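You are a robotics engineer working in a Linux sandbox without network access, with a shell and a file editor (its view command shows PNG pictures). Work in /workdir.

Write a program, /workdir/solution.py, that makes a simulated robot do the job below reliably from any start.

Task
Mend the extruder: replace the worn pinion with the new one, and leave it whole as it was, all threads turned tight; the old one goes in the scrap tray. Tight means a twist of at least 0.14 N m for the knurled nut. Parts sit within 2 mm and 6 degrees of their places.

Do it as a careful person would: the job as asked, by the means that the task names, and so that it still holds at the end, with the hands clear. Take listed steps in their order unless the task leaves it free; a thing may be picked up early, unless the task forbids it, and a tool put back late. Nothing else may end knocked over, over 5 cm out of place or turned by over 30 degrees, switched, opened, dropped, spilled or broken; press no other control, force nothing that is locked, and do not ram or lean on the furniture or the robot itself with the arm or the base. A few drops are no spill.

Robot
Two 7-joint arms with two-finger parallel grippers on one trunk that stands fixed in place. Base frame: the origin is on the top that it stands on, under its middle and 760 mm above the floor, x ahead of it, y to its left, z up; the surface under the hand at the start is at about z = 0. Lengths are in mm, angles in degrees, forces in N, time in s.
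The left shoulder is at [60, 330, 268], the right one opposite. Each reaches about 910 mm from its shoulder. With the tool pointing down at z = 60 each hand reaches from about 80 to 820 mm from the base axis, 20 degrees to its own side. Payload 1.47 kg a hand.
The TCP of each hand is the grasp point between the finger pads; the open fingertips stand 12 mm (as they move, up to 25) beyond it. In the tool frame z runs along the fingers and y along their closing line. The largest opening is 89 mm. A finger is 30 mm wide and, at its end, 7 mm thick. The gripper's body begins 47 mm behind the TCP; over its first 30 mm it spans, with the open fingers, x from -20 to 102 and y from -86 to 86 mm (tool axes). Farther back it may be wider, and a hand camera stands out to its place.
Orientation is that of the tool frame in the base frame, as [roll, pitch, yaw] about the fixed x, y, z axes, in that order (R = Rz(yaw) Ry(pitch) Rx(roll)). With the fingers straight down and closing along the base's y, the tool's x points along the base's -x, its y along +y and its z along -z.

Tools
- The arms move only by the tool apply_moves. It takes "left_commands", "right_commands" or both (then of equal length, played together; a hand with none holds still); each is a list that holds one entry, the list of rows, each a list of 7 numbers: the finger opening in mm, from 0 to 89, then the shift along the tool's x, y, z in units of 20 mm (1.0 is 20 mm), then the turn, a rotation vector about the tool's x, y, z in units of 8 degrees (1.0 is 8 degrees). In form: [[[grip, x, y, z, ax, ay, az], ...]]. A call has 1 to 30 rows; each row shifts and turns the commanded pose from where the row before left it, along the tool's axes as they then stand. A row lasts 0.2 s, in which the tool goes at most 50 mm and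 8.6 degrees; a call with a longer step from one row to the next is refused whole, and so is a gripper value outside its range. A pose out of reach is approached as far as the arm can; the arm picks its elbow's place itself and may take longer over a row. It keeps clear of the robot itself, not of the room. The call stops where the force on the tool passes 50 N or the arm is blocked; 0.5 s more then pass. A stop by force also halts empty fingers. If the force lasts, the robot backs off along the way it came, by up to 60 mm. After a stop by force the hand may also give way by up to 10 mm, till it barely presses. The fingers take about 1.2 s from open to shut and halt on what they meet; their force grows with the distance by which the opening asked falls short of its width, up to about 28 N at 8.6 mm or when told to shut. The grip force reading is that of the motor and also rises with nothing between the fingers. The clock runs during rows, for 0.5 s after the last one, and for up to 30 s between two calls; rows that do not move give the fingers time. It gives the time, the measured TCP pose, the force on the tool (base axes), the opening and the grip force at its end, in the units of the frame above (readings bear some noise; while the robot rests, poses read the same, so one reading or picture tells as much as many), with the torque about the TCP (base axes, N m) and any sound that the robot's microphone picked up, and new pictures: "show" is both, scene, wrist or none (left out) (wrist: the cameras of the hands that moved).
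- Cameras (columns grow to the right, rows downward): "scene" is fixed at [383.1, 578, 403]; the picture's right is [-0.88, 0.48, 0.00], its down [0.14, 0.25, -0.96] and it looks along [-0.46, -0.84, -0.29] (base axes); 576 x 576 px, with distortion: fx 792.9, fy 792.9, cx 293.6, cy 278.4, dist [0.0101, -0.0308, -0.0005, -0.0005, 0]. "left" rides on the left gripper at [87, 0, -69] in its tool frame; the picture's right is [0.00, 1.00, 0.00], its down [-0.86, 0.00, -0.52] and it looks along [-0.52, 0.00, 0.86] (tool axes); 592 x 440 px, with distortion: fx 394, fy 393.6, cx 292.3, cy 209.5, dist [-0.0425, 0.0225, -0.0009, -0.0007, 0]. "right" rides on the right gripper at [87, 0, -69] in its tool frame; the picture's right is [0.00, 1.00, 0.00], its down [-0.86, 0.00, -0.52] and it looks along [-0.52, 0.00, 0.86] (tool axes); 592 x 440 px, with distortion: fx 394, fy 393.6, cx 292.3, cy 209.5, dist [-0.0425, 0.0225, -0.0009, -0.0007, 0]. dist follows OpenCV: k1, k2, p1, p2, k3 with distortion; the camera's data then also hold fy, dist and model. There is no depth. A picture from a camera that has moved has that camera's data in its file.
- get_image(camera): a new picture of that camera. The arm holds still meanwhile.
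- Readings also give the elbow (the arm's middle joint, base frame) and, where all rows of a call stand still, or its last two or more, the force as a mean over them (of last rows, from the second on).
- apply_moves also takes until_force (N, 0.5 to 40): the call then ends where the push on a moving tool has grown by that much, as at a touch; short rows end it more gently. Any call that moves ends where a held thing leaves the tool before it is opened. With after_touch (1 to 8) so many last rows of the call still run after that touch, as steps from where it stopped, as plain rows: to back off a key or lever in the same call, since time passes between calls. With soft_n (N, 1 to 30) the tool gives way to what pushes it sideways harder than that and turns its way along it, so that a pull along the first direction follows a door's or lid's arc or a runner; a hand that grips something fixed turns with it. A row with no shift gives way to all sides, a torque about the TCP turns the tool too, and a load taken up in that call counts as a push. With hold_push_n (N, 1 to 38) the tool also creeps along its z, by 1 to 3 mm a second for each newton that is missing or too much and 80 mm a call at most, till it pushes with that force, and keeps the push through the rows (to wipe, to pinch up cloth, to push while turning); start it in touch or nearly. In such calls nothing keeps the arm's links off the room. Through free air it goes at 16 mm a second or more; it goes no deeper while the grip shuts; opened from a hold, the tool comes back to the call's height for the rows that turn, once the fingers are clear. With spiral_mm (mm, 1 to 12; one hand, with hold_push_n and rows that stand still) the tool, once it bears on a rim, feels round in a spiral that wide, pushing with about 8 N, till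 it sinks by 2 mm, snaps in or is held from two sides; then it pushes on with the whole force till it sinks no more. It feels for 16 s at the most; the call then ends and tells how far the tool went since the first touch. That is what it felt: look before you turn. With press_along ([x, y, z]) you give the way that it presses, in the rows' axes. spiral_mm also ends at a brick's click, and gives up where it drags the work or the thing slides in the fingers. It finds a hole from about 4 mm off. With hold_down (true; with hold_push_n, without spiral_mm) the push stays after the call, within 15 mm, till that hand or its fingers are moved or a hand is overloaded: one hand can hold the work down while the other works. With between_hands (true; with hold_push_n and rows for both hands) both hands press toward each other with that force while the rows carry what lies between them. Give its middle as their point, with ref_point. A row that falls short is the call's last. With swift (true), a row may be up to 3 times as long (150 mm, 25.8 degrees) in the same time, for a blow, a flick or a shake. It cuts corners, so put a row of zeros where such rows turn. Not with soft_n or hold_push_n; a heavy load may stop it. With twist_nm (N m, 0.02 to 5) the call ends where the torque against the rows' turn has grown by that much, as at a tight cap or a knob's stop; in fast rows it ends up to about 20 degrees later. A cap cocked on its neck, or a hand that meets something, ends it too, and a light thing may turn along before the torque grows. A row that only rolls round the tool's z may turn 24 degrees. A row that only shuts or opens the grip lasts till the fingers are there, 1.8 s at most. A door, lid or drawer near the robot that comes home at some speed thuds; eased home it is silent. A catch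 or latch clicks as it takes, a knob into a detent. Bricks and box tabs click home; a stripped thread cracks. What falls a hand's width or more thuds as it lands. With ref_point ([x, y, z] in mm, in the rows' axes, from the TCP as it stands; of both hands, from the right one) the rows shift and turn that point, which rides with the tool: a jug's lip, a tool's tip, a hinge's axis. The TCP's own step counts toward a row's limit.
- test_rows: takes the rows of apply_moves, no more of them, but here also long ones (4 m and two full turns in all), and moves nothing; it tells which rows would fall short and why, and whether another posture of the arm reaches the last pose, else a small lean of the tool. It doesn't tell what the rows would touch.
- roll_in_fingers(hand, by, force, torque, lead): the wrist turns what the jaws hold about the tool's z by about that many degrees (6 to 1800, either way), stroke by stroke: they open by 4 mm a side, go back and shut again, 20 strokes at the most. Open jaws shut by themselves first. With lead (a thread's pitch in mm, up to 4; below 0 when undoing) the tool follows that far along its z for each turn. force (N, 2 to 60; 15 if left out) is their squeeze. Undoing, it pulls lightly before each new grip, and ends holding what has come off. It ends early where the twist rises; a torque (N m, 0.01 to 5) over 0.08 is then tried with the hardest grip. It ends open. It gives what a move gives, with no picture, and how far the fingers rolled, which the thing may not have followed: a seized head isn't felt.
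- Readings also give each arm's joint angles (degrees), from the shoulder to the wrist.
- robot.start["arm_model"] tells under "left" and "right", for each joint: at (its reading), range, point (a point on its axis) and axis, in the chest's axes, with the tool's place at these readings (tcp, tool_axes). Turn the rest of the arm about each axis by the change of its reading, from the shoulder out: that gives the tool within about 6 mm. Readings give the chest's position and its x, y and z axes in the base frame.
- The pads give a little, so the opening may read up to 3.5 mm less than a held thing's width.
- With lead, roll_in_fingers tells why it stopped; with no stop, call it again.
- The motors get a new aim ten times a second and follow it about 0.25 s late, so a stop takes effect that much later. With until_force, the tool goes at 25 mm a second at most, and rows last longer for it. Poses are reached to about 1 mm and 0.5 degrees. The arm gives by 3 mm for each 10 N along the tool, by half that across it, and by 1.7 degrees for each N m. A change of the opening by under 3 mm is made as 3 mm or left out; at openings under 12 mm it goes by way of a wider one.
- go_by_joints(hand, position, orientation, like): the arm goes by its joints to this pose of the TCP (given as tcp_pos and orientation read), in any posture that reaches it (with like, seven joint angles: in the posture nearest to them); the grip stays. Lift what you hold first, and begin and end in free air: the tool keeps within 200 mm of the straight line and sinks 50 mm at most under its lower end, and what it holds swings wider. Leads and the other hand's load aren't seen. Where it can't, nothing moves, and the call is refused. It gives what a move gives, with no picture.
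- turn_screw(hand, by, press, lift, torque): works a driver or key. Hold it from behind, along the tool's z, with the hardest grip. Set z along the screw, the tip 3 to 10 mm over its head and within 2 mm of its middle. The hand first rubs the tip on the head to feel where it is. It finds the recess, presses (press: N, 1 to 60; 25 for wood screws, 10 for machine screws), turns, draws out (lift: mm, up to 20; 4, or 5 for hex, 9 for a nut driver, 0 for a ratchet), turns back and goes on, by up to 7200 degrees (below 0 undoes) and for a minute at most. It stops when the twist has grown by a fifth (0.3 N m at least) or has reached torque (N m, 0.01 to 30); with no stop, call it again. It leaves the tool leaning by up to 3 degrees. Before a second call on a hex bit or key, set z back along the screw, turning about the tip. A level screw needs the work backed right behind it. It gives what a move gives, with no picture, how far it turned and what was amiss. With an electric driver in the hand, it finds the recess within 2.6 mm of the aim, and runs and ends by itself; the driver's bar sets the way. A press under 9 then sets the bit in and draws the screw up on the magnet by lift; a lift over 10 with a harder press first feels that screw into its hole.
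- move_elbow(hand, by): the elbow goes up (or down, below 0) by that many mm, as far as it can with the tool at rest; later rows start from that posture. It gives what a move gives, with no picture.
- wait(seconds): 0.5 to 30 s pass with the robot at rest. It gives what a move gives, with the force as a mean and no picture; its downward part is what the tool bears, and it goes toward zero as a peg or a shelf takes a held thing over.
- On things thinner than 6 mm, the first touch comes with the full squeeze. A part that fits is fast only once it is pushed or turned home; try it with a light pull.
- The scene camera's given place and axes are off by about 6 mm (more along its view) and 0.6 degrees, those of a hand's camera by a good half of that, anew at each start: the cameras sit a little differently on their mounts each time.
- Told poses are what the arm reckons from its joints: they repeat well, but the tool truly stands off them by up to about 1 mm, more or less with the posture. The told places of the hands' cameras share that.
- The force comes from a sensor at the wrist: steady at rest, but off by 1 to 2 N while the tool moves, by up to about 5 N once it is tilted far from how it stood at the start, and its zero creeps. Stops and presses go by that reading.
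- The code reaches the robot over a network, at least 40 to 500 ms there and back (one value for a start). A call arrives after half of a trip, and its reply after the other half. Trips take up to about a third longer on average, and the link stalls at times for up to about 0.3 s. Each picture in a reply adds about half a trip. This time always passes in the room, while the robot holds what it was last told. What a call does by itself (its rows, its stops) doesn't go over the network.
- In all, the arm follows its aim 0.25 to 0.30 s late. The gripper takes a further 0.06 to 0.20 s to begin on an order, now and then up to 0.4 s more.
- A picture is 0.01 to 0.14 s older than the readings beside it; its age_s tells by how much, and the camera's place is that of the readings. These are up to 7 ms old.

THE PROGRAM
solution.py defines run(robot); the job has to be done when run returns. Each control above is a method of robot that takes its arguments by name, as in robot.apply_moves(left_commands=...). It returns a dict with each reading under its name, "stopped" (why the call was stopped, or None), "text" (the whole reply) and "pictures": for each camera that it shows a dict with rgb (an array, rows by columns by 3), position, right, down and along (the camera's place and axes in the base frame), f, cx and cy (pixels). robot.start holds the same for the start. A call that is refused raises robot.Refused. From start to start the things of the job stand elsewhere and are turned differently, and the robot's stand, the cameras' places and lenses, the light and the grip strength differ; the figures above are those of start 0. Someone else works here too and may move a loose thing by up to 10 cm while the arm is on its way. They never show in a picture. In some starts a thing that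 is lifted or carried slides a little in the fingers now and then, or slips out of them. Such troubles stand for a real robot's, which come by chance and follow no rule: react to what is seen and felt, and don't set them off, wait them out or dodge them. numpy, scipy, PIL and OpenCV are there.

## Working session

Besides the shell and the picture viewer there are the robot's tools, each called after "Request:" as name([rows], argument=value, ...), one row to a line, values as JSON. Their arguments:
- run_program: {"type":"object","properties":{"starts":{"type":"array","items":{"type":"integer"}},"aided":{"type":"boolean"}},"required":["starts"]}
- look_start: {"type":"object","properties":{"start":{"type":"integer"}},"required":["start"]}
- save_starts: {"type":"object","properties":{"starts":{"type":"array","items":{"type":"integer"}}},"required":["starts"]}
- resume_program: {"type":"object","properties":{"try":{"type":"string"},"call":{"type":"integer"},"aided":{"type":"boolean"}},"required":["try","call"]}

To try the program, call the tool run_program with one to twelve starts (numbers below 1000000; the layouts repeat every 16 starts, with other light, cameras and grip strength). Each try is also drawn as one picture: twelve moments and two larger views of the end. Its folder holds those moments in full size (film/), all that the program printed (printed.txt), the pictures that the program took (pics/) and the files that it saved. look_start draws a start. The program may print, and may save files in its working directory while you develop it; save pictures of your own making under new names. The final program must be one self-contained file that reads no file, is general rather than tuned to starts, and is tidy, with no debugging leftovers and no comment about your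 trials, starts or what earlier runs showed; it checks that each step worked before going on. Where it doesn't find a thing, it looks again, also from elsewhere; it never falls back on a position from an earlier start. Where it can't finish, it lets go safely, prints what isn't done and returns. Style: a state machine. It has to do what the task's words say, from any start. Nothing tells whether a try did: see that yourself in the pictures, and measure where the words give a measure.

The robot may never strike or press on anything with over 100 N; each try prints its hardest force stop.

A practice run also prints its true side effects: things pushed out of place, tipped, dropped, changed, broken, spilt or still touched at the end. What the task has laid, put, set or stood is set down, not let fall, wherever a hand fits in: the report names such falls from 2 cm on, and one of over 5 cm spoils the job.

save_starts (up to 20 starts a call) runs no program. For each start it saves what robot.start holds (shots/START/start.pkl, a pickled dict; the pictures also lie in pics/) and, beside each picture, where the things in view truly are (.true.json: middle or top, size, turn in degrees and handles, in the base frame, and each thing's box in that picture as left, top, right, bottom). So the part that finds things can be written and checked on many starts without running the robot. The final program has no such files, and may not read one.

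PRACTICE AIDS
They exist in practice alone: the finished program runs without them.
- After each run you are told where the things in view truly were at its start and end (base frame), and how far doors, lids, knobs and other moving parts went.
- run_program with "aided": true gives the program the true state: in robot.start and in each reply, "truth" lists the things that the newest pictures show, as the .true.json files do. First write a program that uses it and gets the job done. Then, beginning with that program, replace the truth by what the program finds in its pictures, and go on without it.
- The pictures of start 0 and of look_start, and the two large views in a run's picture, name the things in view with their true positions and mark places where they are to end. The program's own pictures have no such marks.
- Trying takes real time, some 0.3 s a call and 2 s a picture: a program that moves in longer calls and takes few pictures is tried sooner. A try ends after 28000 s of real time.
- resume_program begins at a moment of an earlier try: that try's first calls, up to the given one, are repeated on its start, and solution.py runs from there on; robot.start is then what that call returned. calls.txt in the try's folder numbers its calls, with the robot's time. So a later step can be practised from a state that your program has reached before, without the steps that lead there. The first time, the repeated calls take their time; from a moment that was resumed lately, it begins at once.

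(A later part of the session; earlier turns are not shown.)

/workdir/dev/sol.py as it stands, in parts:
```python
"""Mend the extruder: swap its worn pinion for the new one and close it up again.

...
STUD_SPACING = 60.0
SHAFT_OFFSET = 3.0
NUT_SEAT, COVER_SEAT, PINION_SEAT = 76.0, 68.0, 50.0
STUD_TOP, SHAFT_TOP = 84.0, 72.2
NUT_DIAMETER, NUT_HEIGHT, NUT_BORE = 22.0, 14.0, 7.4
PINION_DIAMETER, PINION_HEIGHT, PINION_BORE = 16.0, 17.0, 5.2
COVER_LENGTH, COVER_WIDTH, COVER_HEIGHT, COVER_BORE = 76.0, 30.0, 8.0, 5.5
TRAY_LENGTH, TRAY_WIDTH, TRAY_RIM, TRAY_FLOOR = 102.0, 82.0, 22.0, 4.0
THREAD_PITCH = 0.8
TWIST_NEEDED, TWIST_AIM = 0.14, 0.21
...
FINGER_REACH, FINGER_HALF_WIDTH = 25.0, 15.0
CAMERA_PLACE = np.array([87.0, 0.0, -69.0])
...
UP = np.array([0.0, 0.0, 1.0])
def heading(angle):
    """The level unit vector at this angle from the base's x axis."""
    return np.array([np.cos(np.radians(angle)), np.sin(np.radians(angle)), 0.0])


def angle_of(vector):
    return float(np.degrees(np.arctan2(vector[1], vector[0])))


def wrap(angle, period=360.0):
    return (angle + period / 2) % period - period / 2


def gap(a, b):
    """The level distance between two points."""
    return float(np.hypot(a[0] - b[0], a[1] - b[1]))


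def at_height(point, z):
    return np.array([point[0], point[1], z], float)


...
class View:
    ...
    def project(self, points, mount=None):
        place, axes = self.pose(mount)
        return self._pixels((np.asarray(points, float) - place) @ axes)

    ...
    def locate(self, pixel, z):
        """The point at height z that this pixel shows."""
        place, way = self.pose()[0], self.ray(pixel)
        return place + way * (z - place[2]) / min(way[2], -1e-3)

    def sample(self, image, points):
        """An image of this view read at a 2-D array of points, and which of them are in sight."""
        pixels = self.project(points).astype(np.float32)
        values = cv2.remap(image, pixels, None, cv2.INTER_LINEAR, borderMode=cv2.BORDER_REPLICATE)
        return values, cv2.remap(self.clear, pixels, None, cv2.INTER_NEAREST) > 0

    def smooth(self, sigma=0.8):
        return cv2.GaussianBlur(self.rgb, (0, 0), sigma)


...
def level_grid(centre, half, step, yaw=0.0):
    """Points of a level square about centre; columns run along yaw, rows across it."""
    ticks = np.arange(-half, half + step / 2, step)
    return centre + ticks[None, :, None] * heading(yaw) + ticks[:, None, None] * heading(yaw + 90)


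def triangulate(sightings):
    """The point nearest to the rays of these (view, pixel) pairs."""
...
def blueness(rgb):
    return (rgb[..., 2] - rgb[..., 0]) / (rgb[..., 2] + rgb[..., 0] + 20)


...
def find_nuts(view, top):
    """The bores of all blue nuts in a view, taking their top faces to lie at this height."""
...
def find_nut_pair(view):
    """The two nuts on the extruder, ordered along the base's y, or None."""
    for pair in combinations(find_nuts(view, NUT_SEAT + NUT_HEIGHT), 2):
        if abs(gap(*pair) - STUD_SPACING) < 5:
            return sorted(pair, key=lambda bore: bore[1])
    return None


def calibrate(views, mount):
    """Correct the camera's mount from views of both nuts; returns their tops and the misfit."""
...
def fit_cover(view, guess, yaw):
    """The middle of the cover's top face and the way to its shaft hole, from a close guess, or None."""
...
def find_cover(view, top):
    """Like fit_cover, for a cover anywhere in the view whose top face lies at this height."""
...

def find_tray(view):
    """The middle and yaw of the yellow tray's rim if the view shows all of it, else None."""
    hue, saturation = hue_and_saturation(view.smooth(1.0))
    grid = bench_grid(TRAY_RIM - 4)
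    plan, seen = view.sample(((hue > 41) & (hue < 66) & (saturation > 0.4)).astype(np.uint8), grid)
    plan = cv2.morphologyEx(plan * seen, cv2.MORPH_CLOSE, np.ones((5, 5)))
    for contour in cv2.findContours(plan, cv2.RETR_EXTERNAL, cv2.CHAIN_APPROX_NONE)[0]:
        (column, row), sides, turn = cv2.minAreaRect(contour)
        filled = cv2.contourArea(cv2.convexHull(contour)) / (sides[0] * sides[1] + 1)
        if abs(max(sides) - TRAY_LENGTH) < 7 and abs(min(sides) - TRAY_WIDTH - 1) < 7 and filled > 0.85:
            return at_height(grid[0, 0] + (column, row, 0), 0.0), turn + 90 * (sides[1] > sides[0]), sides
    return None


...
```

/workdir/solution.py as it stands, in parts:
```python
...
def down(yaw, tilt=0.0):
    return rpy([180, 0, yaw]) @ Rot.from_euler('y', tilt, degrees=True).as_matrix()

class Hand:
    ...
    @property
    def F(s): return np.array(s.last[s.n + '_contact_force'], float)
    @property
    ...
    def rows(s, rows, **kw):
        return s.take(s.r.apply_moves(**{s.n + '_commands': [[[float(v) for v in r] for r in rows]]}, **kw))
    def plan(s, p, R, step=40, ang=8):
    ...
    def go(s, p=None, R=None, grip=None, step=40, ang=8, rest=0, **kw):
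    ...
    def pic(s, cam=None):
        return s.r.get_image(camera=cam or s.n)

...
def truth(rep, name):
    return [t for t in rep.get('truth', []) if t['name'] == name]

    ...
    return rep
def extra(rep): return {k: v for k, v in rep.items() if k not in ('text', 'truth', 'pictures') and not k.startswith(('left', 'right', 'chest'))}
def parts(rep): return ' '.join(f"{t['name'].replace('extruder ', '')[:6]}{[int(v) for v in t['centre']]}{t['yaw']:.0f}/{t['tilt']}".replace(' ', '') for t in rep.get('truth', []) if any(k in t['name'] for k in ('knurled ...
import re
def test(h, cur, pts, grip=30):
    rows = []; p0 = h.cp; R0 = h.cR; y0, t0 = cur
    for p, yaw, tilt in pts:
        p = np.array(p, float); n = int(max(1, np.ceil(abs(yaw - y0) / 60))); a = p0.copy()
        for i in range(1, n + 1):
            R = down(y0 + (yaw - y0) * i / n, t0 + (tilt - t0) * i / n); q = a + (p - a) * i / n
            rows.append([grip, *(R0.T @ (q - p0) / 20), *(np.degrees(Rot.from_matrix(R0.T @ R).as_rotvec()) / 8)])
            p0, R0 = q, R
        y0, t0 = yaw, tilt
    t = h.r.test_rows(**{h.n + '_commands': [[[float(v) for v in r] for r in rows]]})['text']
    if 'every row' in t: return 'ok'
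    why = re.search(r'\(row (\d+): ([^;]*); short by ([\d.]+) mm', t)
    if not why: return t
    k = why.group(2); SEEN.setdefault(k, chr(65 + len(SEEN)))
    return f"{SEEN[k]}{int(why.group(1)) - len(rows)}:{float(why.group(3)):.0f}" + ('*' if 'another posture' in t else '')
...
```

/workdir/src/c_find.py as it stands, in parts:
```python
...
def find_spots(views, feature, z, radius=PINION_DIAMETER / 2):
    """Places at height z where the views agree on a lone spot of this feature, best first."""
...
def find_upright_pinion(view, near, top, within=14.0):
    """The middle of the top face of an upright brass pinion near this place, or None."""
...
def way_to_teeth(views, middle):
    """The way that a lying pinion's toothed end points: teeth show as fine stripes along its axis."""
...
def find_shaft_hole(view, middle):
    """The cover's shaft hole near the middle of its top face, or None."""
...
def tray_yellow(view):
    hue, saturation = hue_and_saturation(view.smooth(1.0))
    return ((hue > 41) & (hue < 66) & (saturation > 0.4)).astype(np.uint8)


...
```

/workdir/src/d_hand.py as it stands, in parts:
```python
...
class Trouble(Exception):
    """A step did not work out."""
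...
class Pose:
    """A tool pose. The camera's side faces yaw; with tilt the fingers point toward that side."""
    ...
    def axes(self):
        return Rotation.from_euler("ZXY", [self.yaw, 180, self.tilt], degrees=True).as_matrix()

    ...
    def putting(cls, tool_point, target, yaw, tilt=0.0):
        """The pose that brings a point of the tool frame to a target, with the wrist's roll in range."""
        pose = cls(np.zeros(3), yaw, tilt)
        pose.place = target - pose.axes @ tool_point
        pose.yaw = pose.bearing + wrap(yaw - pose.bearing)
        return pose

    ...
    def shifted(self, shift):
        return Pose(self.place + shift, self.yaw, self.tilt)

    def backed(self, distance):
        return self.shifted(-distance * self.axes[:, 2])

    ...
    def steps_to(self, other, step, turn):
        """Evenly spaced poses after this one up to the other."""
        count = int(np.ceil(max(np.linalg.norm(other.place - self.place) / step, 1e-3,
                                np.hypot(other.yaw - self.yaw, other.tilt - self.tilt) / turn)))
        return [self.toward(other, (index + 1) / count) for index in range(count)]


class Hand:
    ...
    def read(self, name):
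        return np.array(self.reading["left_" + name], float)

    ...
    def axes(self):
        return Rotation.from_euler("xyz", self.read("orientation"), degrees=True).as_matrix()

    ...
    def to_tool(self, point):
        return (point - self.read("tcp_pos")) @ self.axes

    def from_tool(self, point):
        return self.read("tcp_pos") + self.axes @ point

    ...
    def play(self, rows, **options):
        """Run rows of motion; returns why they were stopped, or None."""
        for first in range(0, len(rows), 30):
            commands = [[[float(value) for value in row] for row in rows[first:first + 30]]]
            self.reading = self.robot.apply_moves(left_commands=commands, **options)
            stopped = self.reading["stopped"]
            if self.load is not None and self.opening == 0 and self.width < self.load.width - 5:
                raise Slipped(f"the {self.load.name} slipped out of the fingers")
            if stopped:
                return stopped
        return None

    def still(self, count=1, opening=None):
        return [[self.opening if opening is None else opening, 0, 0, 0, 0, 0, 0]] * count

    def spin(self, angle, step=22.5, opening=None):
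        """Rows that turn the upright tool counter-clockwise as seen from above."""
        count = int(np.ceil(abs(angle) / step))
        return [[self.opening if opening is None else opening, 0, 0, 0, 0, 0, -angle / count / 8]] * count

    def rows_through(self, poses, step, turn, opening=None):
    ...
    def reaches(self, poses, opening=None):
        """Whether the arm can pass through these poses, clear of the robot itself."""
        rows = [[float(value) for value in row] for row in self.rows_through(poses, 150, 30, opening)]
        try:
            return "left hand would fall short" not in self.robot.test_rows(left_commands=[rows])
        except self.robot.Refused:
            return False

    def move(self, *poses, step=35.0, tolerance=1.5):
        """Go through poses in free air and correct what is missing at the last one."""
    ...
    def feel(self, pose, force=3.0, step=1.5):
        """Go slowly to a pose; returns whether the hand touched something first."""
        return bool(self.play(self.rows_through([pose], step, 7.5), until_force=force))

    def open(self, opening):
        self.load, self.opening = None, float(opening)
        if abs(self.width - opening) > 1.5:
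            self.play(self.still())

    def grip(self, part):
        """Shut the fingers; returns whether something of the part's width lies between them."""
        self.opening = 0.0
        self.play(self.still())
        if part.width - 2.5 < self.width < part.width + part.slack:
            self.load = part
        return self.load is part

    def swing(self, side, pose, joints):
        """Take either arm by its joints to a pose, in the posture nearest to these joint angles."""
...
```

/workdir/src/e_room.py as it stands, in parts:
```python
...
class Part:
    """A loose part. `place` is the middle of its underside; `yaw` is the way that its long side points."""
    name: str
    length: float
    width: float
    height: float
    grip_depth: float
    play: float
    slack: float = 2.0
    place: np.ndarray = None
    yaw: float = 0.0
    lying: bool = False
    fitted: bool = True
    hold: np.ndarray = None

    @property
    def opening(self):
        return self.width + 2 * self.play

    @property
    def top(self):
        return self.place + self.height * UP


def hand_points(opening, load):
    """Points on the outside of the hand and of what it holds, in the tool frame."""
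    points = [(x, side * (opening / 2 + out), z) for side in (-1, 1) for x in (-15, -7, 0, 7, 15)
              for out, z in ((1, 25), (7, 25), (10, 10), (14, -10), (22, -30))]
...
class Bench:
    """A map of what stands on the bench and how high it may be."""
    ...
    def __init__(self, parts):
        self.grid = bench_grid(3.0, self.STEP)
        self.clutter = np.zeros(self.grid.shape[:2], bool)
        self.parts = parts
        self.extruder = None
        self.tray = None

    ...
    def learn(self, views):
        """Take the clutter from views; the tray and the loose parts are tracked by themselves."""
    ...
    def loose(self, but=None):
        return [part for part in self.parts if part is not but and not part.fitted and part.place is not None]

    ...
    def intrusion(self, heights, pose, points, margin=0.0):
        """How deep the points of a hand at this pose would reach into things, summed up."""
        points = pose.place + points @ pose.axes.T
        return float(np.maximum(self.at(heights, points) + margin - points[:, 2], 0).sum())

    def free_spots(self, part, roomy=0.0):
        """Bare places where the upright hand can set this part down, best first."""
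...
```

```bash
cd /workdir; cat > src/f_work.py <<'E'
# ---------------------------------------------------------------------------------------------
# Skills: going, looking, taking and putting
# ---------------------------------------------------------------------------------------------

ALL_YAWS = range(0, 360, 15)
TIP_FROM, TIP_TO = 45.0, -20.0
SURVEY = [((250, 130, 380), -20, 12), ((290, -10, 350), 0, 10), ((230, -150, 370), -20, 15),
          ((120, -130, 370), -90, 22), ((130, 110, 330), -135, 25)]


def survey_poses():
    return [Pose.putting(CAMERA_PLACE, np.array(camera, float), yaw, tilt) for camera, yaw, tilt in SURVEY]


def grip_point(part, tilt):
    """Where the part's middle is to lie in the tool frame. A leaning finger takes it with its low corner."""
    if tilt == 0 and not part.lying:
        return np.array([0, 0, FINGER_REACH - part.grip_depth + part.height / 2])
    lean, rise = np.radians(abs(tilt)), part.rise - 1.5
    run = min(rise / np.tan(2 * lean + 1e-6), FINGER_HALF_WIDTH * np.cos(lean))
    return np.array([np.copysign(1, tilt) * (run * np.cos(lean) + rise * np.sin(lean) - FINGER_HALF_WIDTH), 0,
                     FINGER_REACH + run * np.sin(lean) - rise * np.cos(lean)])


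class Worker:
    """The hand, the bench and the parts, with the skills that the job is made of."""

    def __init__(self, robot):
        self.hand = Hand(robot)
        self.nuts = [Part("nut", NUT_DIAMETER, NUT_DIAMETER, NUT_HEIGHT, grip_depth=12, play=5) for _ in range(2)]
        self.cover = Part("cover", COVER_LENGTH, COVER_WIDTH, COVER_HEIGHT, grip_depth=6.5, play=6)
        self.worn, self.new = (Part(name, PINION_DIAMETER, PINION_DIAMETER, PINION_HEIGHT, grip_depth=9, play=6)
                               for name in ("worn pinion", "new pinion"))
        self.new.fitted = False
        self.bench = Bench([*self.nuts, self.cover, self.worn, self.new])

    # Going

    def route(self, goal, then=(), opening=None):
        """The lowest way to a pose that is clear of the bench and in reach, or None."""
        hand, start = self.hand, self.hand.pose
        heights, points = self.bench.heights(but=hand.load), hand_points(hand.width, hand.load)
        for level in (0, 70, 100, 125, 150, 180):
            ends = [Pose(at_height(end.place, max(level, end.place[2])), end.yaw, end.tilt) for end in (start, goal)]
            if not any(self.bench.intrusion(heights, pose, points, 10) for pose in ends[0].steps_to(ends[1], 15, 10)):
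                break
        middle = Pose(np.array([190.0, 0.0, max(level, 160)]), (start.yaw + goal.yaw) / 2, 10.0)
        risen = [Pose(at_height(end.place, max(140, end.place[2])), end.yaw, end.tilt) for end in ends]
        for way in ([*ends, goal], [risen[0], middle, risen[1], goal]):
            if hand.reaches([*way, *then], opening):
                return way
        return None

    def travel(self, goal):
        way = self.route(goal)
        if way is None:
            raise Trouble("there is no clear way for the arm")
        self.hand.move(*way)

    def choose(self, options, opening, standoff, but=None, tries=60):
        """Of (cost, pose) options, the best that is clear and in reach, and the way to its standoff."""
        heights, points, yaw = self.bench.heights(but=but), hand_points(opening, None), self.hand.pose.yaw
        ranked = sorted(((cost + self.bench.intrusion(heights, pose, points, 1) + abs(pose.yaw - yaw) / 60, index)
                         for index, (cost, pose) in enumerate(options) if abs(pose.yaw - pose.bearing) < 163))
        for _, index in ranked[:tries]:
            pose = options[index][1]
            way = self.route(pose.backed(standoff), [pose], opening)
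            if way:
                return pose, way
        raise Trouble("there is no clear pose for the hand")

    # Looking

    def look(self, target, distance=165.0, tilt=20.0, unlike=()):
        """A view of a point, if possible from another side than the views given."""
        sight_line = CAMERA_PLACE + distance * np.array([-np.sin(np.radians(20)), 0, np.cos(np.radians(20))])
        sides = [angle_of(-view.told_axes[:, 1]) for view in unlike]
        options = [(abs(lean - tilt) + sum(max(0, 110 - abs(wrap(yaw - side))) for side in sides),
                    Pose.putting(sight_line, target, yaw, lean))
                   for yaw, lean in product(range(0, 360, 30), (0, 10, 20, 30, 40))]
        self.hand.move(*self.choose(options, self.hand.width, 0.0)[1])
        return self.hand.view()

    def survey(self):
        """Views of the whole bench."""
        views = []
        for pose in survey_poses():
            way = self.route(pose)
            if way:
                self.hand.move(*way, step=45, tolerance=5)
                views.append(self.hand.view())
        return views

    def feature(self, part):
        if part in self.nuts:
            return lambda view: np.clip(blueness(view.smooth()) / 0.3, 0, 1)
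        return brassiness if part is self.new else steeliness

    def sight(self, part, view, within=14.0):
        """Correct a part's place from a view if it shows near where it is thought to be."""
        top, yaw = part.top, part.yaw
        if part is self.cover:
            found, yaw = fit_cover(view, top, yaw) or find_cover(view, top[2]) or (None, yaw)
            sightings = [found]
        elif part.lying or part is self.worn:
            sightings = find_spots([view], self.feature(part), part.middle[2] + 3, part.width / 2)
        elif part is self.new:
            sightings = [find_upright_pinion(view, top, top[2], within)]
        else:
            sightings = find_nuts(view, top[2])
        sightings = [found for found in sightings if found is not None and gap(found, top) < within]
        if sightings:
            part.place, part.yaw = at_height(min(sightings, key=lambda found: gap(found, top)), part.place[2]), yaw
        return bool(sightings)

    def inspect(self, part, guess):
        """Look at a guessed place from several sides; if the part is there, learn just how it lies."""
        views, sightings = [], []
        part.place, part.lying = at_height(guess, 0.0), False
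        while len(views) < 3 and len(sightings) < 2:
            views.append(self.look(part.top, tilt=10, unlike=views))
            if self.sight(part, views[-1], within=22):
                sightings.append((views[-1], views[-1].project(part.top)))
        if len(sightings) == 2:
            base = triangulate(sightings)[2] - part.height
            base = base if base > 3 else 0.0
            part.place = at_height(np.mean([view.locate(pixel, base + part.height) for view, pixel in sightings], 0), base)
            return True
        if part is not self.new:
            return False
        part.place, part.lying = at_height(guess, 0.0), True
        spots = [spot for spot in find_spots(views, brassiness, part.rise + 3) if gap(spot, guess) < 15]
        if spots:
            part.place = at_height(spots[0], 0.0)
            part.yaw = way_to_teeth(views, part.middle)
        return bool(spots)

    def find(self, part, views=None):
        """Search for a part: in the views given or near where it was, then all over the bench."""
        last = part.place
        searches = [lambda: views or [self.look(at_height(last, 0.0), distance=300)], self.survey, self.survey]
        for search in searches:
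            part.place = None
            pictures = search()
            if part is self.cover:
                guesses = [found[0] for view in pictures if (found := find_cover(view, part.height))]
            else:
                guesses = find_spots(pictures, self.feature(part), part.height - 3, part.width / 2)
            known = [other.place for other in self.bench.loose()]
            guesses = [guess for guess in guesses if all(gap(guess, place) > 12 for place in known)]
            if any(self.inspect(part, guess) for guess in guesses[:2]):
                return
        part.place = None
        raise Trouble(f"the {part.name} is not to be found")

    def find_tray(self, views=()):
        """Find the scrap tray in the views given, else in new ones."""
        def nearby():
            return [self.look(self.bench.tray[0], distance=280)] if self.bench.tray else []

        for search in (lambda: views, nearby, self.survey):
            found = [tray for view in search() if (tray := find_tray(view))]
            if found:
                middle = np.median([tray[0] for tray in found], axis=0)
                self.bench.tray = min(found, key=lambda tray: gap(tray[0], middle))
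                return
        raise Trouble("the scrap tray is not to be found")

    # Taking and putting

    def grasps(self, part):
        """The (cost, pose) options for taking a part from the bench."""
        if part is self.cover:
            ways = [(abs(tilt) * 3, part.yaw + turn, tilt) for turn in (0, 180) for tilt in (0, 15)]
        elif part.lying:
            ways = [(0, part.yaw, TIP_FROM)]
            ways += [(30 + tilt + turn % 180 / 9, part.yaw + turn, tilt) for turn in (0, 90, 180, 270) for tilt in (0, 15, 30)]
        else:
            ways = [(cost, yaw, tilt) for yaw in ALL_YAWS for cost, tilt in ((0, 0), (40, 30), (45, 15), (60, -15))]
        return [(cost, Pose.putting(grip_point(part, tilt), part.middle, yaw, tilt)) for cost, yaw, tilt in ways]

    def close_on(self, part, pose, opening):
        """From just behind a grasp pose, feel in and grip; without the part, let go and back out."""
        hand = self.hand
        hand.open(opening)
        touched = hand.feel(pose, force=4.0, step=2.5)
        if (not touched or np.linalg.norm(hand.pose.place - pose.place) < 1.5) and hand.grip(part):
            part.hold = hand.to_tool(part.middle) * (1, 0, 1)
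            part.hold_yaw = part.yaw - hand.pose.yaw
            return True
        hand.open(opening)
        hand.move(pose.backed(40), step=15)
        return False

    def pick(self, part):
        """Take a part from the bench, looking at it up to the last moment."""
        hand = self.hand
        for _ in range(6):
            hand.open(part.opening)
            grasp, way = self.choose(self.grasps(part), part.opening, 60, but=part)
            hand.move(*way)
            planned = part.place
            for standoff in (26, 18):
                if not self.sight(part, hand.view()) or gap(part.place, planned) > 6:
                    self.find(part)
                    break
                yaw = grasp.yaw + (wrap(part.yaw - grasp.yaw, 180) if part is self.cover else 0)
                grasp = Pose.putting(grip_point(part, grasp.tilt), part.middle, yaw, grasp.tilt)
                hand.move(grasp.backed(standoff), step=20, tolerance=0.8)
            else:
                if self.close_on(part, grasp, part.opening):
                    self.check_hold(part)
                    hand.move(hand.pose.shifted(12 * UP), step=10, tolerance=3)
                    return grasp
        raise Trouble(f"the {part.name} could not be picked up")

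    def check_hold(self, part):
        """Measure where an upright part sits in the fingers; returns how far it has moved there."""
        hand = self.hand
        part.place, part.yaw = hand.from_tool(part.hold) - part.rise * UP, hand.pose.yaw + part.hold_yaw
        if part.lying or part is self.worn or not self.sight(part, hand.view()):
            return None
        before, part.hold = part.hold, hand.to_tool(part.middle)
        return float(np.linalg.norm(part.hold - before))

    def lower(self, part, pose, way, opening):
        """Carry a part along a way, lower it till it touches and let go."""
        hand = self.hand
        hand.move(*way, pose.backed(9), step=30)
        if not hand.feel(pose.shifted(-8 * UP)):
            raise Trouble(f"the {part.name} finds nothing to stand on")
        part.place, part.yaw = at_height(hand.from_tool(part.hold), 0.0), hand.pose.yaw + part.hold_yaw
        hand.open(opening)
        hand.move(hand.pose.backed(60), step=20, tolerance=3)

    def put_down(self, part, tilt, fits=lambda spot, yaw: 0.0):
        """Set the part in the hand down on a free spot; `fits` may add a cost for a spot and a yaw."""
        heights, options = self.bench.heights(but=part), []
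        underside = np.array([(x * (part.length / 2 + 8), y * (part.width / 2 + 8), 0)
                              for x in np.linspace(-1, 1, 9) for y in (-1, 0, 1)])
        rise = part.rise if not part.lying or tilt != TIP_TO else np.hypot(part.width, part.height) / 2 + 2
        for rank, spot in enumerate(self.bench.free_spots(part)):
            for yaw in range(0, 360, 30):
                crowding = self.bench.intrusion(heights, Pose(spot, yaw), underside)
                options.append((2 * rank + crowding + fits(spot, yaw),
                                Pose.putting(part.hold, spot + rise * UP, yaw, tilt)))
        self.lower(part, *self.choose(options, part.opening, 35, but=part), part.opening)

    def park(self, part):
        """Set a part aside upright and see that it stands."""
        self.put_down(part, round(self.hand.pose.tilt / 5) * 5)
        if not self.sight(part, self.hand.view()):
            self.find(part)

    def right(self, part, grasp):
        """Bring a lying part in the hand a step nearer to standing upright."""
        if grasp.tilt == TIP_FROM:
            self.put_down(part, TIP_TO)
        else:
            heights, points = self.bench.heights(but=part), hand_points(part.opening, None)

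            def room_to_tip(spot, yaw):
                pose = Pose.putting(grip_point(part, TIP_FROM), spot + part.rise * UP, yaw + part.hold_yaw, TIP_FROM)
                return self.bench.intrusion(heights, pose, points, 1) + abs(wrap(pose.yaw - pose.bearing - 180)) / 6 \
                    + 100 * (abs(pose.yaw - pose.bearing) > 150)

            self.put_down(part, grasp.tilt, room_to_tip)
        if not self.inspect(part, part.place):
            self.find(part)

    def fetch(self, part):
        """End up holding the part upright in the upright hand, setting it out better first if need be."""
        for _ in range(6):
            grasp = self.pick(part)
            if part.lying:
                self.right(part, grasp)
            elif grasp.tilt:
                self.park(part)
            else:
                return
        raise Trouble(f"the {part.name} could not be stood upright")

    def slide_on(self, part, seat, pin_top, yaw):
        """Lower the part in the hand over its pins down to its seat; returns whether it got there."""
        hand = self.hand

        def over(z):
            return Pose.putting(part.hold, at_height(seat, z + part.rise), yaw)

        self.travel(over(max(pin_top, STUD_TOP) + 14))
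        moved = self.check_hold(part)
        if moved is None or moved > 1.5:
            return False
        hand.move(over(pin_top + 3), step=10, tolerance=0.6)
        goal = over(seat[2])
        hand.feel(goal.shifted(-2.5 * UP), step=1.2)
        if hand.pose.place[2] > goal.place[2] + 1.5:
            hand.play(hand.still(3), hold_push_n=6, spiral_mm=4)
        if abs(hand.pose.place[2] - goal.place[2]) < 1.5:
            part.place = at_height(hand.from_tool(part.hold), seat[2])
            return True
        hand.move(hand.pose.shifted((STUD_TOP + 10 - seat[2]) * UP), step=8, tolerance=3)
        return False


E
cat > src/g_job.py <<'E'
# ---------------------------------------------------------------------------------------------
# The job
# ---------------------------------------------------------------------------------------------

STROKE_YAWS = (-110.0, 70.0)
THREAD_STROKES = 12
NUT_REST = 81.0
NARROW_OPENING = 22.0


class State(Enum):
    SURVEY = auto()
    UNDO_NUT = auto()
    LIFT_COVER = auto()
    SCRAP_WORN = auto()
    FIT_PINION = auto()
    FIT_COVER = auto()
    FIT_NUT = auto()
    CHECK = auto()
    RECOVER = auto()
    GIVE_UP = auto()
    DONE = auto()


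class Repair(Worker):
    """The state machine. Each state's method does one step and returns the next state."""

    def __init__(self, robot):
        super().__init__(robot)
        self.scrapped = False
        self.tight = []
        self.setbacks = 0

    def run(self):
        state = State.SURVEY
        while state is not State.DONE:
            try:
                state = getattr(self, "on_" + state.name.lower())()
            except (Trouble, self.hand.robot.Refused) as trouble:
                print(f"{state.name}: {trouble}")
                self.setbacks += 1
                if state is State.GIVE_UP:
                    return
                state = State.RECOVER if self.setbacks <= 8 else State.GIVE_UP

    def next_step(self):
        """The first step of the job that is not done."""
        if self.bench.extruder is None or self.bench.tray is None:
            return State.SURVEY
        if self.worn.fitted:
            if any(nut.fitted for nut in self.nuts):
                return State.UNDO_NUT
            return State.LIFT_COVER if self.cover.fitted else State.SCRAP_WORN
        for done, state in ((self.scrapped, State.SCRAP_WORN), (self.new.fitted, State.FIT_PINION),
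                            (self.cover.fitted, State.FIT_COVER), (len(self.tight) == 2, State.FIT_NUT)):
            if not done:
                return state
        return State.CHECK

    # Places on the extruder

    def on_extruder(self, along, z):
        middle, yaw = self.bench.extruder
        return at_height(middle + along * heading(yaw), z)

    @property
    def lengthwise(self):
        """The hand's yaw whose fingers close across the extruder."""
        return wrap(self.bench.extruder[1] + 90, 180) - 90

    def see_cover_seated(self):
        """Look at the cover on the extruder and take the extruder's place from it."""
        self.cover.place, self.cover.yaw = self.on_extruder(0, COVER_SEAT), self.bench.extruder[1]
        views = [self.hand.view()]
        while not self.sight(self.cover, views[-1], within=3):
            if len(views) == 3:
                return False
            views.append(self.look(self.cover.top, distance=150, unlike=views))
        self.bench.extruder = (self.cover.place, self.cover.yaw)
        return True

    # States

    def on_survey(self):
        hand = self.hand
        hand.open(89)
        hand.swing("right", Pose(np.array([100.0, -720.0, 330.0]), -84.0), (-84, -5, 0, 125, 0, 50, 0))
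        hand.swing("left", survey_poses()[0], (61, -64, 0, 153, 0, 82, 42))
        views = self.survey()
        pairs = [pair for view in views if (pair := find_nut_pair(view))]
        if not pairs:
            raise Trouble("the extruder's nuts are not to be seen")
        middle = np.median(pairs, axis=0).mean(0)
        close = []
        for yaw, tilt, back, z in ((-135, 0, 25, 150), (-90, 10, 10, 145), (-45, 15, 10, 160), (0, 0, 25, 140), (45, 0, 25, 150)):
            pose = Pose(at_height(middle - back * heading(yaw), z), yaw, tilt)
            if hand.reaches([pose]):
                hand.move(pose, tolerance=5)
                close.append(hand.view())
        tops = calibrate(views + close, hand.mount)
        if tops is None:
            raise Trouble("the views of the extruder do not agree")
        middle, yaw = tops.mean(0), angle_of(tops[1] - tops[0])
        holes = [hole for view in close if (hole := find_shaft_hole(view, at_height(middle, NUT_SEAT))) is not None]
        if not holes:
            raise Trouble("the cover's shaft hole is not to be seen")
        if (np.median(holes, axis=0) - middle) @ heading(yaw) < 0:
            yaw += 180
        for nut, top in zip(self.nuts, tops):
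            nut.place = at_height(top, NUT_SEAT)
        self.bench.extruder = (middle, yaw)
        self.find_tray(views + close)
        self.bench.learn(views + close)
        self.find(self.new, views + close)
        self.bench.learn(views + close)
        return self.next_step()

    def reach_nut(self, nut, yaw):
        """Put the open fingers round a nut on its stud."""
        hand = self.hand
        hand.open(nut.opening)
        self.travel(Pose.putting(grip_point(nut, 0), nut.middle, yaw).backed(40))
        if not self.sight(nut, hand.view(), within=6):
            raise Trouble("the nut is not on its stud")
        pose = Pose.putting(grip_point(nut, 0), nut.middle, yaw)
        hand.move(pose.backed(16), step=20, tolerance=0.6)
        if not self.close_on(nut, pose, nut.opening):
            raise Trouble("the fingers do not get round the nut")
        return pose

    def pulls_back(self, lift, rest_force):
        """Raise the hand a little; returns whether what it holds is still fast."""
        hand = self.hand
        hand.play(hand.rows_through([hand.pose.shifted(lift * UP)], 2, 5) + hand.still(3))
        return hand.read("contact_force")[2] < rest_force - 1.6

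    def stroke_back(self, pose):
        """Let go of the nut, turn back to a pose and grip it again; returns the force without it."""
        hand, nut = self.hand, self.hand.load
        hand.load, hand.opening = None, nut.opening
        hand.play(hand.still() + hand.spin(pose.yaw - hand.pose.yaw) + hand.still())
        if np.linalg.norm(hand.pose.place - pose.place) > 0.7:
            hand.move(pose)
        rest_force = hand.read("contact_force")[2]
        if not hand.grip(nut):
            raise Trouble("the nut is no longer between the fingers")
        return rest_force

    def on_undo_nut(self):
        hand, nut = self.hand, next(nut for nut in self.nuts if nut.fitted)
        start, rest_force = self.reach_nut(nut, STROKE_YAWS[0]), None
        for stroke in range(1, 2 * THREAD_STROKES + 1):
            hand.play(hand.spin(180))
            if stroke >= THREAD_STROKES:
                low = hand.pose
                if not self.pulls_back(2, rest_force) and not self.pulls_back(3, rest_force):
                    break
                hand.move(low, tolerance=3)
            rest_force = self.stroke_back(start.shifted(min(stroke, THREAD_STROKES) * THREAD_PITCH / 2 * UP))
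        else:
            raise Trouble("the nut does not come off")
        nut.fitted = False
        hand.move(hand.pose.shifted(10 * UP), step=10, tolerance=3)
        self.check_hold(nut)
        self.park(nut)
        return self.next_step()

    def lift_off(self, part, opening, pin_top):
        """Take a part that sits on pins straight up off them."""
        hand = self.hand
        pose = Pose.putting(grip_point(part, 0), part.middle, self.lengthwise)
        rest_force = hand.read("contact_force")[2]
        hand.move(pose.backed(14), step=15, tolerance=0.6)
        if not self.close_on(part, pose, opening):
            raise Trouble(f"the fingers do not get round the {part.name}")
        self.check_hold(part)
        seat = part.place
        if self.pulls_back(3, rest_force - 1) and self.pulls_back(3, rest_force - 1):
            hand.feel(pose)
            raise Trouble(f"the {part.name} sticks")
        part.fitted = False
        hand.move(pose.shifted((pin_top + 5 - seat[2]) * UP), step=5, tolerance=3)
        return seat

    def on_lift_cover(self):
        cover = self.cover
        self.hand.open(cover.opening)
        self.travel(Pose(self.on_extruder(0, 140), self.lengthwise))
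        if not self.see_cover_seated():
            raise Trouble("the cover is not to be seen on the extruder")
        self.travel(Pose(self.on_extruder(0, 125), self.lengthwise))
        seat = self.lift_off(cover, cover.opening, STUD_TOP)
        self.bench.extruder = (seat, cover.yaw)
        self.park(cover)
        return self.next_step()

    def on_scrap_worn(self):
        hand, worn = self.hand, self.worn
        if worn.fitted:
            hand.open(NARROW_OPENING)
            worn.place = self.on_extruder(SHAFT_OFFSET, PINION_SEAT)
            self.travel(Pose(at_height(worn.place, 125), self.lengthwise))
            self.lift_off(worn, NARROW_OPENING, SHAFT_TOP)
        elif hand.load is not worn:
            self.pick(worn)
        for _ in range(3):
            middle, yaw = self.bench.tray
            floor = at_height(middle, TRAY_FLOOR + worn.rise)
            options = [(tilt + abs(along) / 3 + abs(across) / 2,
                        Pose.putting(worn.hold, floor + along * heading(yaw) + across * heading(yaw + 90), turn, tilt))
                       for along, across, turn, tilt in product((0, -16, 16), (0, -8, 8), range(0, 360, 45), (0, 20))]
            pose, way = self.choose(options, NARROW_OPENING, 55, but=worn, tries=144)
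            hand.move(*way, step=30)
            view = hand.view()
            yellow, seen = view.sample(tray_yellow(view), level_grid(at_height(middle, TRAY_FLOOR), 30, 2, yaw))
            if yellow[seen].mean() > 0.7:
                break
            self.find_tray([view])
        else:
            raise Trouble("the scrap tray does not stay in sight")
        self.lower(worn, pose, [], NARROW_OPENING + 4)
        worn.place = at_height(worn.place, TRAY_FLOOR)
        if not self.sight(worn, hand.view(), within=25):
            raise Trouble("the worn pinion is not to be seen in the tray")
        self.scrapped = True
        return self.next_step()

    def fit(self, part, seat, pin_top, yaw, opening):
        """Fetch a part and seat it; if it does not go on, set it down and take it afresh."""
        for _ in range(4):
            self.fetch(part)
            if self.slide_on(part, seat, pin_top, yaw()):
                part.fitted = True
                self.hand.open(opening)
                return
            self.park(part)
        raise Trouble(f"the {part.name} does not go on")

    def on_fit_pinion(self):
        self.fit(self.new, self.on_extruder(SHAFT_OFFSET, PINION_SEAT), SHAFT_TOP, lambda: self.lengthwise, NARROW_OPENING)
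        yaw = self.bench.extruder[1]
        self.bench.extruder = (self.new.place - SHAFT_OFFSET * heading(yaw), yaw)
        self.hand.move(self.hand.pose.backed(50), step=15, tolerance=3)
        return self.next_step()

    def on_fit_cover(self):
        cover = self.cover
        self.fit(cover, self.on_extruder(0, COVER_SEAT), STUD_TOP,
                 lambda: self.bench.extruder[1] - round(cover.hold_yaw / 180) * 180, cover.opening)
        self.hand.move(self.hand.pose.backed(50), step=15, tolerance=3)
        if not self.see_cover_seated():
            raise Trouble("the cover is not to be seen on the extruder")
        return self.next_step()

    def tighten(self, nut, rest_twist):
        """Turn a seated nut on in small steps; returns the greatest twist that it took."""
        hand, peak = self.hand, 0.0
        for _ in range(16):
            if hand.pose.yaw < STROKE_YAWS[0] - 10:
                self.stroke_back(Pose(hand.pose.place, STROKE_YAWS[0] + 90))
            twist = hand.read("torque")[2] - rest_twist
            hand.play(hand.spin(-float(np.clip(70 * (TWIST_AIM - twist), 3, 8)), step=4) + hand.still(2))
            twist = hand.read("torque")[2] - rest_twist
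            if twist >= TWIST_AIM or TWIST_NEEDED + 0.04 < peak and twist < peak - 0.03:
                return max(peak, twist)
            peak = max(peak, twist)
        return peak

    def on_fit_nut(self):
        hand, nut = self.hand, next(nut for nut in self.nuts if nut not in self.tight)
        if not nut.fitted:
            stud = self.on_extruder(STUD_SPACING * (self.nuts.index(nut) - 0.5), NUT_REST)
            self.fit(nut, stud, STUD_TOP, lambda: STROKE_YAWS[1], nut.opening)
            hand.move(hand.pose.backed(30), step=15, tolerance=3)
        rest_twist = hand.read("torque")[2]
        start = self.reach_nut(nut, STROKE_YAWS[1])
        for stroke in range(1, 2 * THREAD_STROKES + 1):
            press = [[0, 0, 0, 0.8 / 20, 0, 0, 0]]
            if hand.play(press + hand.spin(-180, step=22.5 if stroke < THREAD_STROKES - 2 else 12), twist_nm=0.08):
                break
            sunk = min(stroke * THREAD_PITCH / 2, nut.place[2] - NUT_SEAT)
            self.stroke_back(start.shifted(-sunk * UP))
        else:
            raise Trouble("the nut does not come down on the cover")
        twist = self.tighten(nut, rest_twist)
        nut.place = at_height(nut.place, NUT_SEAT)
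        hand.open(nut.opening)
        hand.move(hand.pose.backed(45), step=15, tolerance=3)
        if twist < TWIST_NEEDED + 0.02:
            raise Trouble(f"the nut took only {twist:.2f} N m")
        print(f"A nut is tight at {twist:.2f} N m after {stroke} strokes.")
        self.tight.append(nut)
        self.see_cover_seated()
        return self.next_step()

    def on_check(self):
        self.hand.open(89)
        self.travel(survey_poses()[1])
        print("The extruder is mended.")
        return State.DONE

    def on_recover(self):
        raise Trouble("no recovery")

    def on_give_up(self):
        print("gave up")
        return State.DONE


def run(robot):
    Repair(robot).run()
E
python3 - <<'E'
s=open('/workdir/src/e_room.py').read()
s=s.replace('''    hold: np.ndarray = None
''','''    hold: np.ndarray = None
    hold_yaw: float = 0.0
''').replace('''    @property
    def top(self):
        return self.place + self.height * UP
''','''    @property
    def rise(self):
        return (self.width if self.lying else self.height) / 2

    @property
    def middle(self):
        return self.place + self.rise * UP

    @property
    def top(self):
        return self.place + 2 * self.rise * UP
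''')
open('/workdir/src/e_room.py','w').write(s)
E
cat > dev/debug.py <<'E'

# ======== development wrapper ========
import pickle, base64, zlib, traceback, time
np.set_printoptions(precision=1, suppress=True, linewidth=200)
class Spy:
    def __init__(s, robot):
        s._r = robot; s.start = robot.start; s.Refused = robot.Refused; s.n = 0; s.truth = {}; s.tests = 0; s.t = 0
    def __getattr__(s, name):
        f = getattr(s._r, name)
        def call(**kw):
            s.n += 1
            rep = f(**kw)
            if name == 'test_rows': s.tests += 1; return rep
            for t in rep.get('truth', []): s.truth.setdefault(t['name'], {}); 
            if name == 'get_image':
                if 'truth' in rep: LOG('    pic', s.n, ' '.join(f"{t['name'].replace('extruder ', '')[:6]}{[int(v) for v in t['centre']]}{t['yaw']:.0f}/{t['tilt']}".replace(' ', '') for t in rep['truth'] if any(k in t['name'] for k in ('knurled', 'pinion', 'extruder', 'tray'))))
                else: LOG('    pic', s.n)
                return rep
            s.t = rep['t']
            opts = {k: v for k, v in kw.items() if not k.endswith('commands')} if name == 'apply_moves' else name
            ex = {k: v for k, v in rep.items() if k not in ('text', 'truth', 'pictures', 't', 'stopped') and not k.startswith(('left', 'right', 'chest'))}
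            LOG('   ', s.n, rep['t'], f"T{s.tests}" if s.tests else '', len(kw.get('left_commands', [[]])[0]), rep['left_tcp_pos'], rep['left_orientation'], 'F', rep['left_contact_force'], 'Tz', rep['left_torque'][2], 'w', rep['left_grip_width'], opts or '', ex or '', (rep['stopped'] or '')[:170])
            s.tests = 0
            return rep
        return call
_log = open('log.txt', 'w')
def LOG(*a): print(*a, file=_log, flush=True)
def fmt(v):
    if isinstance(v, Part): return f"<{v.name} {v.place} {v.yaw:.1f}{' lying' if v.lying else ''} hold {v.hold}>"
    if isinstance(v, Pose): return f"P({v.place} {v.yaw:.0f} {v.tilt:.0f})"
    if isinstance(v, (tuple, list)): return '[' + ' '.join(fmt(x) for x in v[:3]) + ']' if len(v) < 8 else f'[{len(v)}]'
    if isinstance(v, (View,)) or callable(v): return ''
    if isinstance(v, float): return f'{v:.2f}'
    return str(v)
def trace(cls, name):
    f = getattr(cls, name)
    def g(self, *a, **k):
        if name.startswith('on_'):
            n = self.hand.robot.n; LOG('==', name, 'call', n, 't', self.hand.robot.t)
            r, rd = self.hand.robot, self.hand.reading; self.hand.robot = self.hand.reading = None; grid = self.bench.grid; self.bench.grid = None
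            open(f'state_{n}.b64', 'w').write(base64.b64encode(zlib.compress(pickle.dumps(dump(self)))).decode())
            self.hand.robot, self.hand.reading, self.bench.grid = r, rd, grid
        try: out = f(self, *a, **k)
        except Exception as e: LOG('!!', name, repr(e)); raise
        LOG(' ', name, *[fmt(x) for x in a], '->', fmt(out))
        return out
    setattr(cls, name, g)
def dump(job):
    P = job.bench.parts
    d = {k: v for k, v in vars(job).items() if k not in ('hand', 'bench', 'nuts', 'cover', 'worn', 'new', 'tight')}
    return dict(job=d, tight=[P.index(p) for p in job.tight], parts=[dict(vars(p)) for p in P], bench={k: v for k, v in vars(job.bench).items() if k not in ('parts', 'grid')},
                mount=job.hand.mount, opening=job.hand.opening, yaw=job.hand._yaw, load=None if job.hand.load is None else P.index(job.hand.load))
def restore(job, b):
    d = pickle.loads(zlib.decompress(base64.b64decode(b))); P = job.bench.parts
    vars(job).update(d['job']); job.tight = [P[i] for i in d['tight']]
    for p, v in zip(P, d['parts']): vars(p).update(v)
    vars(job.bench).update(d['bench']); job.hand.mount[:] = d['mount']; job.hand.opening = d['opening']; job.hand._yaw = d['yaw']; job.hand.load = None if d['load'] is None else P[d['load']]
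for _n in [n for n in dir(Repair) if n.startswith('on_') and n != 'on_extruder'] + ['sight', 'inspect', 'find', 'find_tray', 'pick', 'check_hold', 'choose', 'slide_on', 'tighten', 'pulls_back', 'see_cover_seated', 'close_on', 'lower']:
    if hasattr(Repair, _n): trace(Repair, _n)
def run(robot):
    job = Repair(Spy(robot))
    if STATE:
        restore(job, STATE); Repair.on_survey = lambda self: getattr(State, FIRST) if FIRST else self.next_step()
    if HOOK: exec(HOOK, globals())
    try: job.run()
    except Exception:
        print(traceback.format_exc()[-900:]); LOG(traceback.format_exc())
    LOG('mount', job.hand.mount, 'end', job.hand.robot.t)
E
cat > dev/mk.py <<'E'
import sys, glob, argparse
a=argparse.ArgumentParser(); a.add_argument('--state'); a.add_argument('--first',default=''); a.add_argument('--hook'); a.add_argument('--final',action='store_true'); a=a.parse_args()
src=''.join(open(f).read() for f in sorted(glob.glob('/workdir/src/[a-z]_*.py')))
open('/workdir/dev/sol.py','w').write(src)
if not a.final:
    src+=f"\nSTATE={open(a.state).read() if a.state else ''!r}\nFIRST={a.first!r}\nHOOK={open(a.hook).read() if a.hook else ''!r}\n"+open('/workdir/dev/debug.py').read()
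open('/workdir/solution.py','w').write(src); compile(src,'solution.py','exec')
E
python3 dev/mk.py; python3 -c "
import sys; sys.path.insert(0,'dev'); from sol import *; from lib0 import down
print(np.allclose(Pose(np.zeros(3),40,20).axes,down(40,20)), angle_of(Pose(np.zeros(3),40,20).axes[:,1])+90)
p=Part('p',16,16,17,9,6,lying=True)
for t in (0,15,30,45,-15): print(t,grip_point(p,t))
"
```

```text
True 39.99999999999999
0 [ 0.   0.  18.5]
15 [-2.44  0.   21.64]
30 [-8.5   0.   21.25]
45 [-10.4   0.   20.4]
-15 [ 2.44  0.   21.64]
```

Request:
run_program(starts=[97], aided=true)

```text
start 97: the program ran to its end; ended at 145 s after 120 calls; force stops 0; side effects: none; picture: runs/017_start97/film.png
truly, at the start (base frame, mm): idler roller middle [132.0, -36.0, 58.0], turned -90.0 degrees; pinion middle [171.0, 100.0, 9.0], turned -36.0 degrees; extruder cover middle [132.0, -23.0, 72.0], turned -90.0 degrees; knurled nut middle [132.0, 7.0, 83.0], turned -90.0 degrees; knurled nut middle [132.0, -53.0, 83.0], turned -90.0 degrees; worn pinion middle [132.0, -20.0, 59.0], turned -90.0 degrees; scrap top [24.0, -114.0, 4.0], turned -94.0 degrees; test cradle clamp middle [300.0, -193.0, 87.0], turned to 105.0 degrees (shut 0.0, open 105.0); small monitor power switch middle [565.0, 145.0, 109.0], turned to -12.0 degrees (shut -12.0, open 12.0); soldering station power switch middle [310.0, 196.0, 59.0], turned to -12.0 degrees (shut -12.0, open 12.0); soldering station middle [374.0, 240.0, 45.0], turned -90.0 degrees; bench power supply volts dial middle [394.0, -238.0, 62.0], turned to 0.0 degrees (shut 0.0, open 270.0); solder reel middle [262.0, 140.0, 36.0], turned -90.0 degrees; bench power supply power switch middle [398.0, -300.0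, 64.0], turned to -12.0 degrees (shut -12.0, open 12.0); soldering station heat dial middle [306.0, 234.0, 28.0], turned to 0.0 degrees (shut 0.0, open 180.0); plywood tag middle [345.0, 30.0, 3.0], turned -96.0 degrees
truly, at the end (base frame, mm): idler roller middle [132.0, -36.0, 58.0], turned -90.0 degrees; pinion middle [171.0, 100.0, 9.0], turned -36.0 degrees; extruder cover middle [132.0, -23.0, 72.0], turned -90.0 degrees; knurled nut middle [132.0, 7.0, 83.0], turned -90.0 degrees; knurled nut middle [132.0, -53.0, 83.0], turned 89.0 degrees; worn pinion middle [132.0, -20.0, 59.0], turned -90.0 degrees; scrap top [24.0, -114.0, 4.0], turned -94.0 degrees; extruder body middle [132.0, -23.0, 45.0], turned -90.0 degrees; lithium cell middle [248.0, -81.0, 9.0], turned -85.0 degrees; scrap tray middle [24.0, -114.0, 11.0], turned -94.0 degrees; flux brush middle [215.0, -160.0, 10.0], turned -90.0 degrees; driver board middle [255.0, 40.0, 4.0], turned -82.0 degrees; lithium cell middle [311.0, -91.0, 9.0], turned -85.0 degrees; test cradle clamp middle [300.0, -193.0, 87.0], turned to 105.0 degrees (shut 0.0, open 105.0); plywood tag middle [345.0, 30.0, 3.0], turned -96.0 degrees; solder reel middle [262.0, 140.0, 36.0], turned -90.0 degrees
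truly, parts that move: test cradle clamp turns from 0 (shut) to 105 (open) degrees: 105 at the start, 105 to 105 on the way, 105 at the end; small monitor power switch turns from -12 (shut) to 12 (open) degrees: -12 at the start, -12 to -12 on the way, -12 at the end; soldering station power switch turns from -12 (shut) to 12 (open) degrees: -12 at the start, -12 to -12 on the way, -12 at the end; bench power supply volts dial turns from 0 (shut) to 270 (open) degrees: 0 at the start, 0 to 0 on the way, 0 at the end; bench power supply power switch turns from -12 (shut) to 12 (open) degrees: -12 at the start, -12 to -12 on the way, -12 at the end; soldering station heat dial turns from 0 (shut) to 180 (open) degrees: 0 at the start, 0 to 0 on the way, 0 at the end
UNDO_NUT: the arm does not reach a pose
RECOVER: no recovery
RECOVER: no recovery
RECOVER: no recovery
RECOVER: no recovery
RECOVER: no recovery
RECOVER: no recovery
RECOVER: no recovery
RECOVER: no recovery
gave up
```

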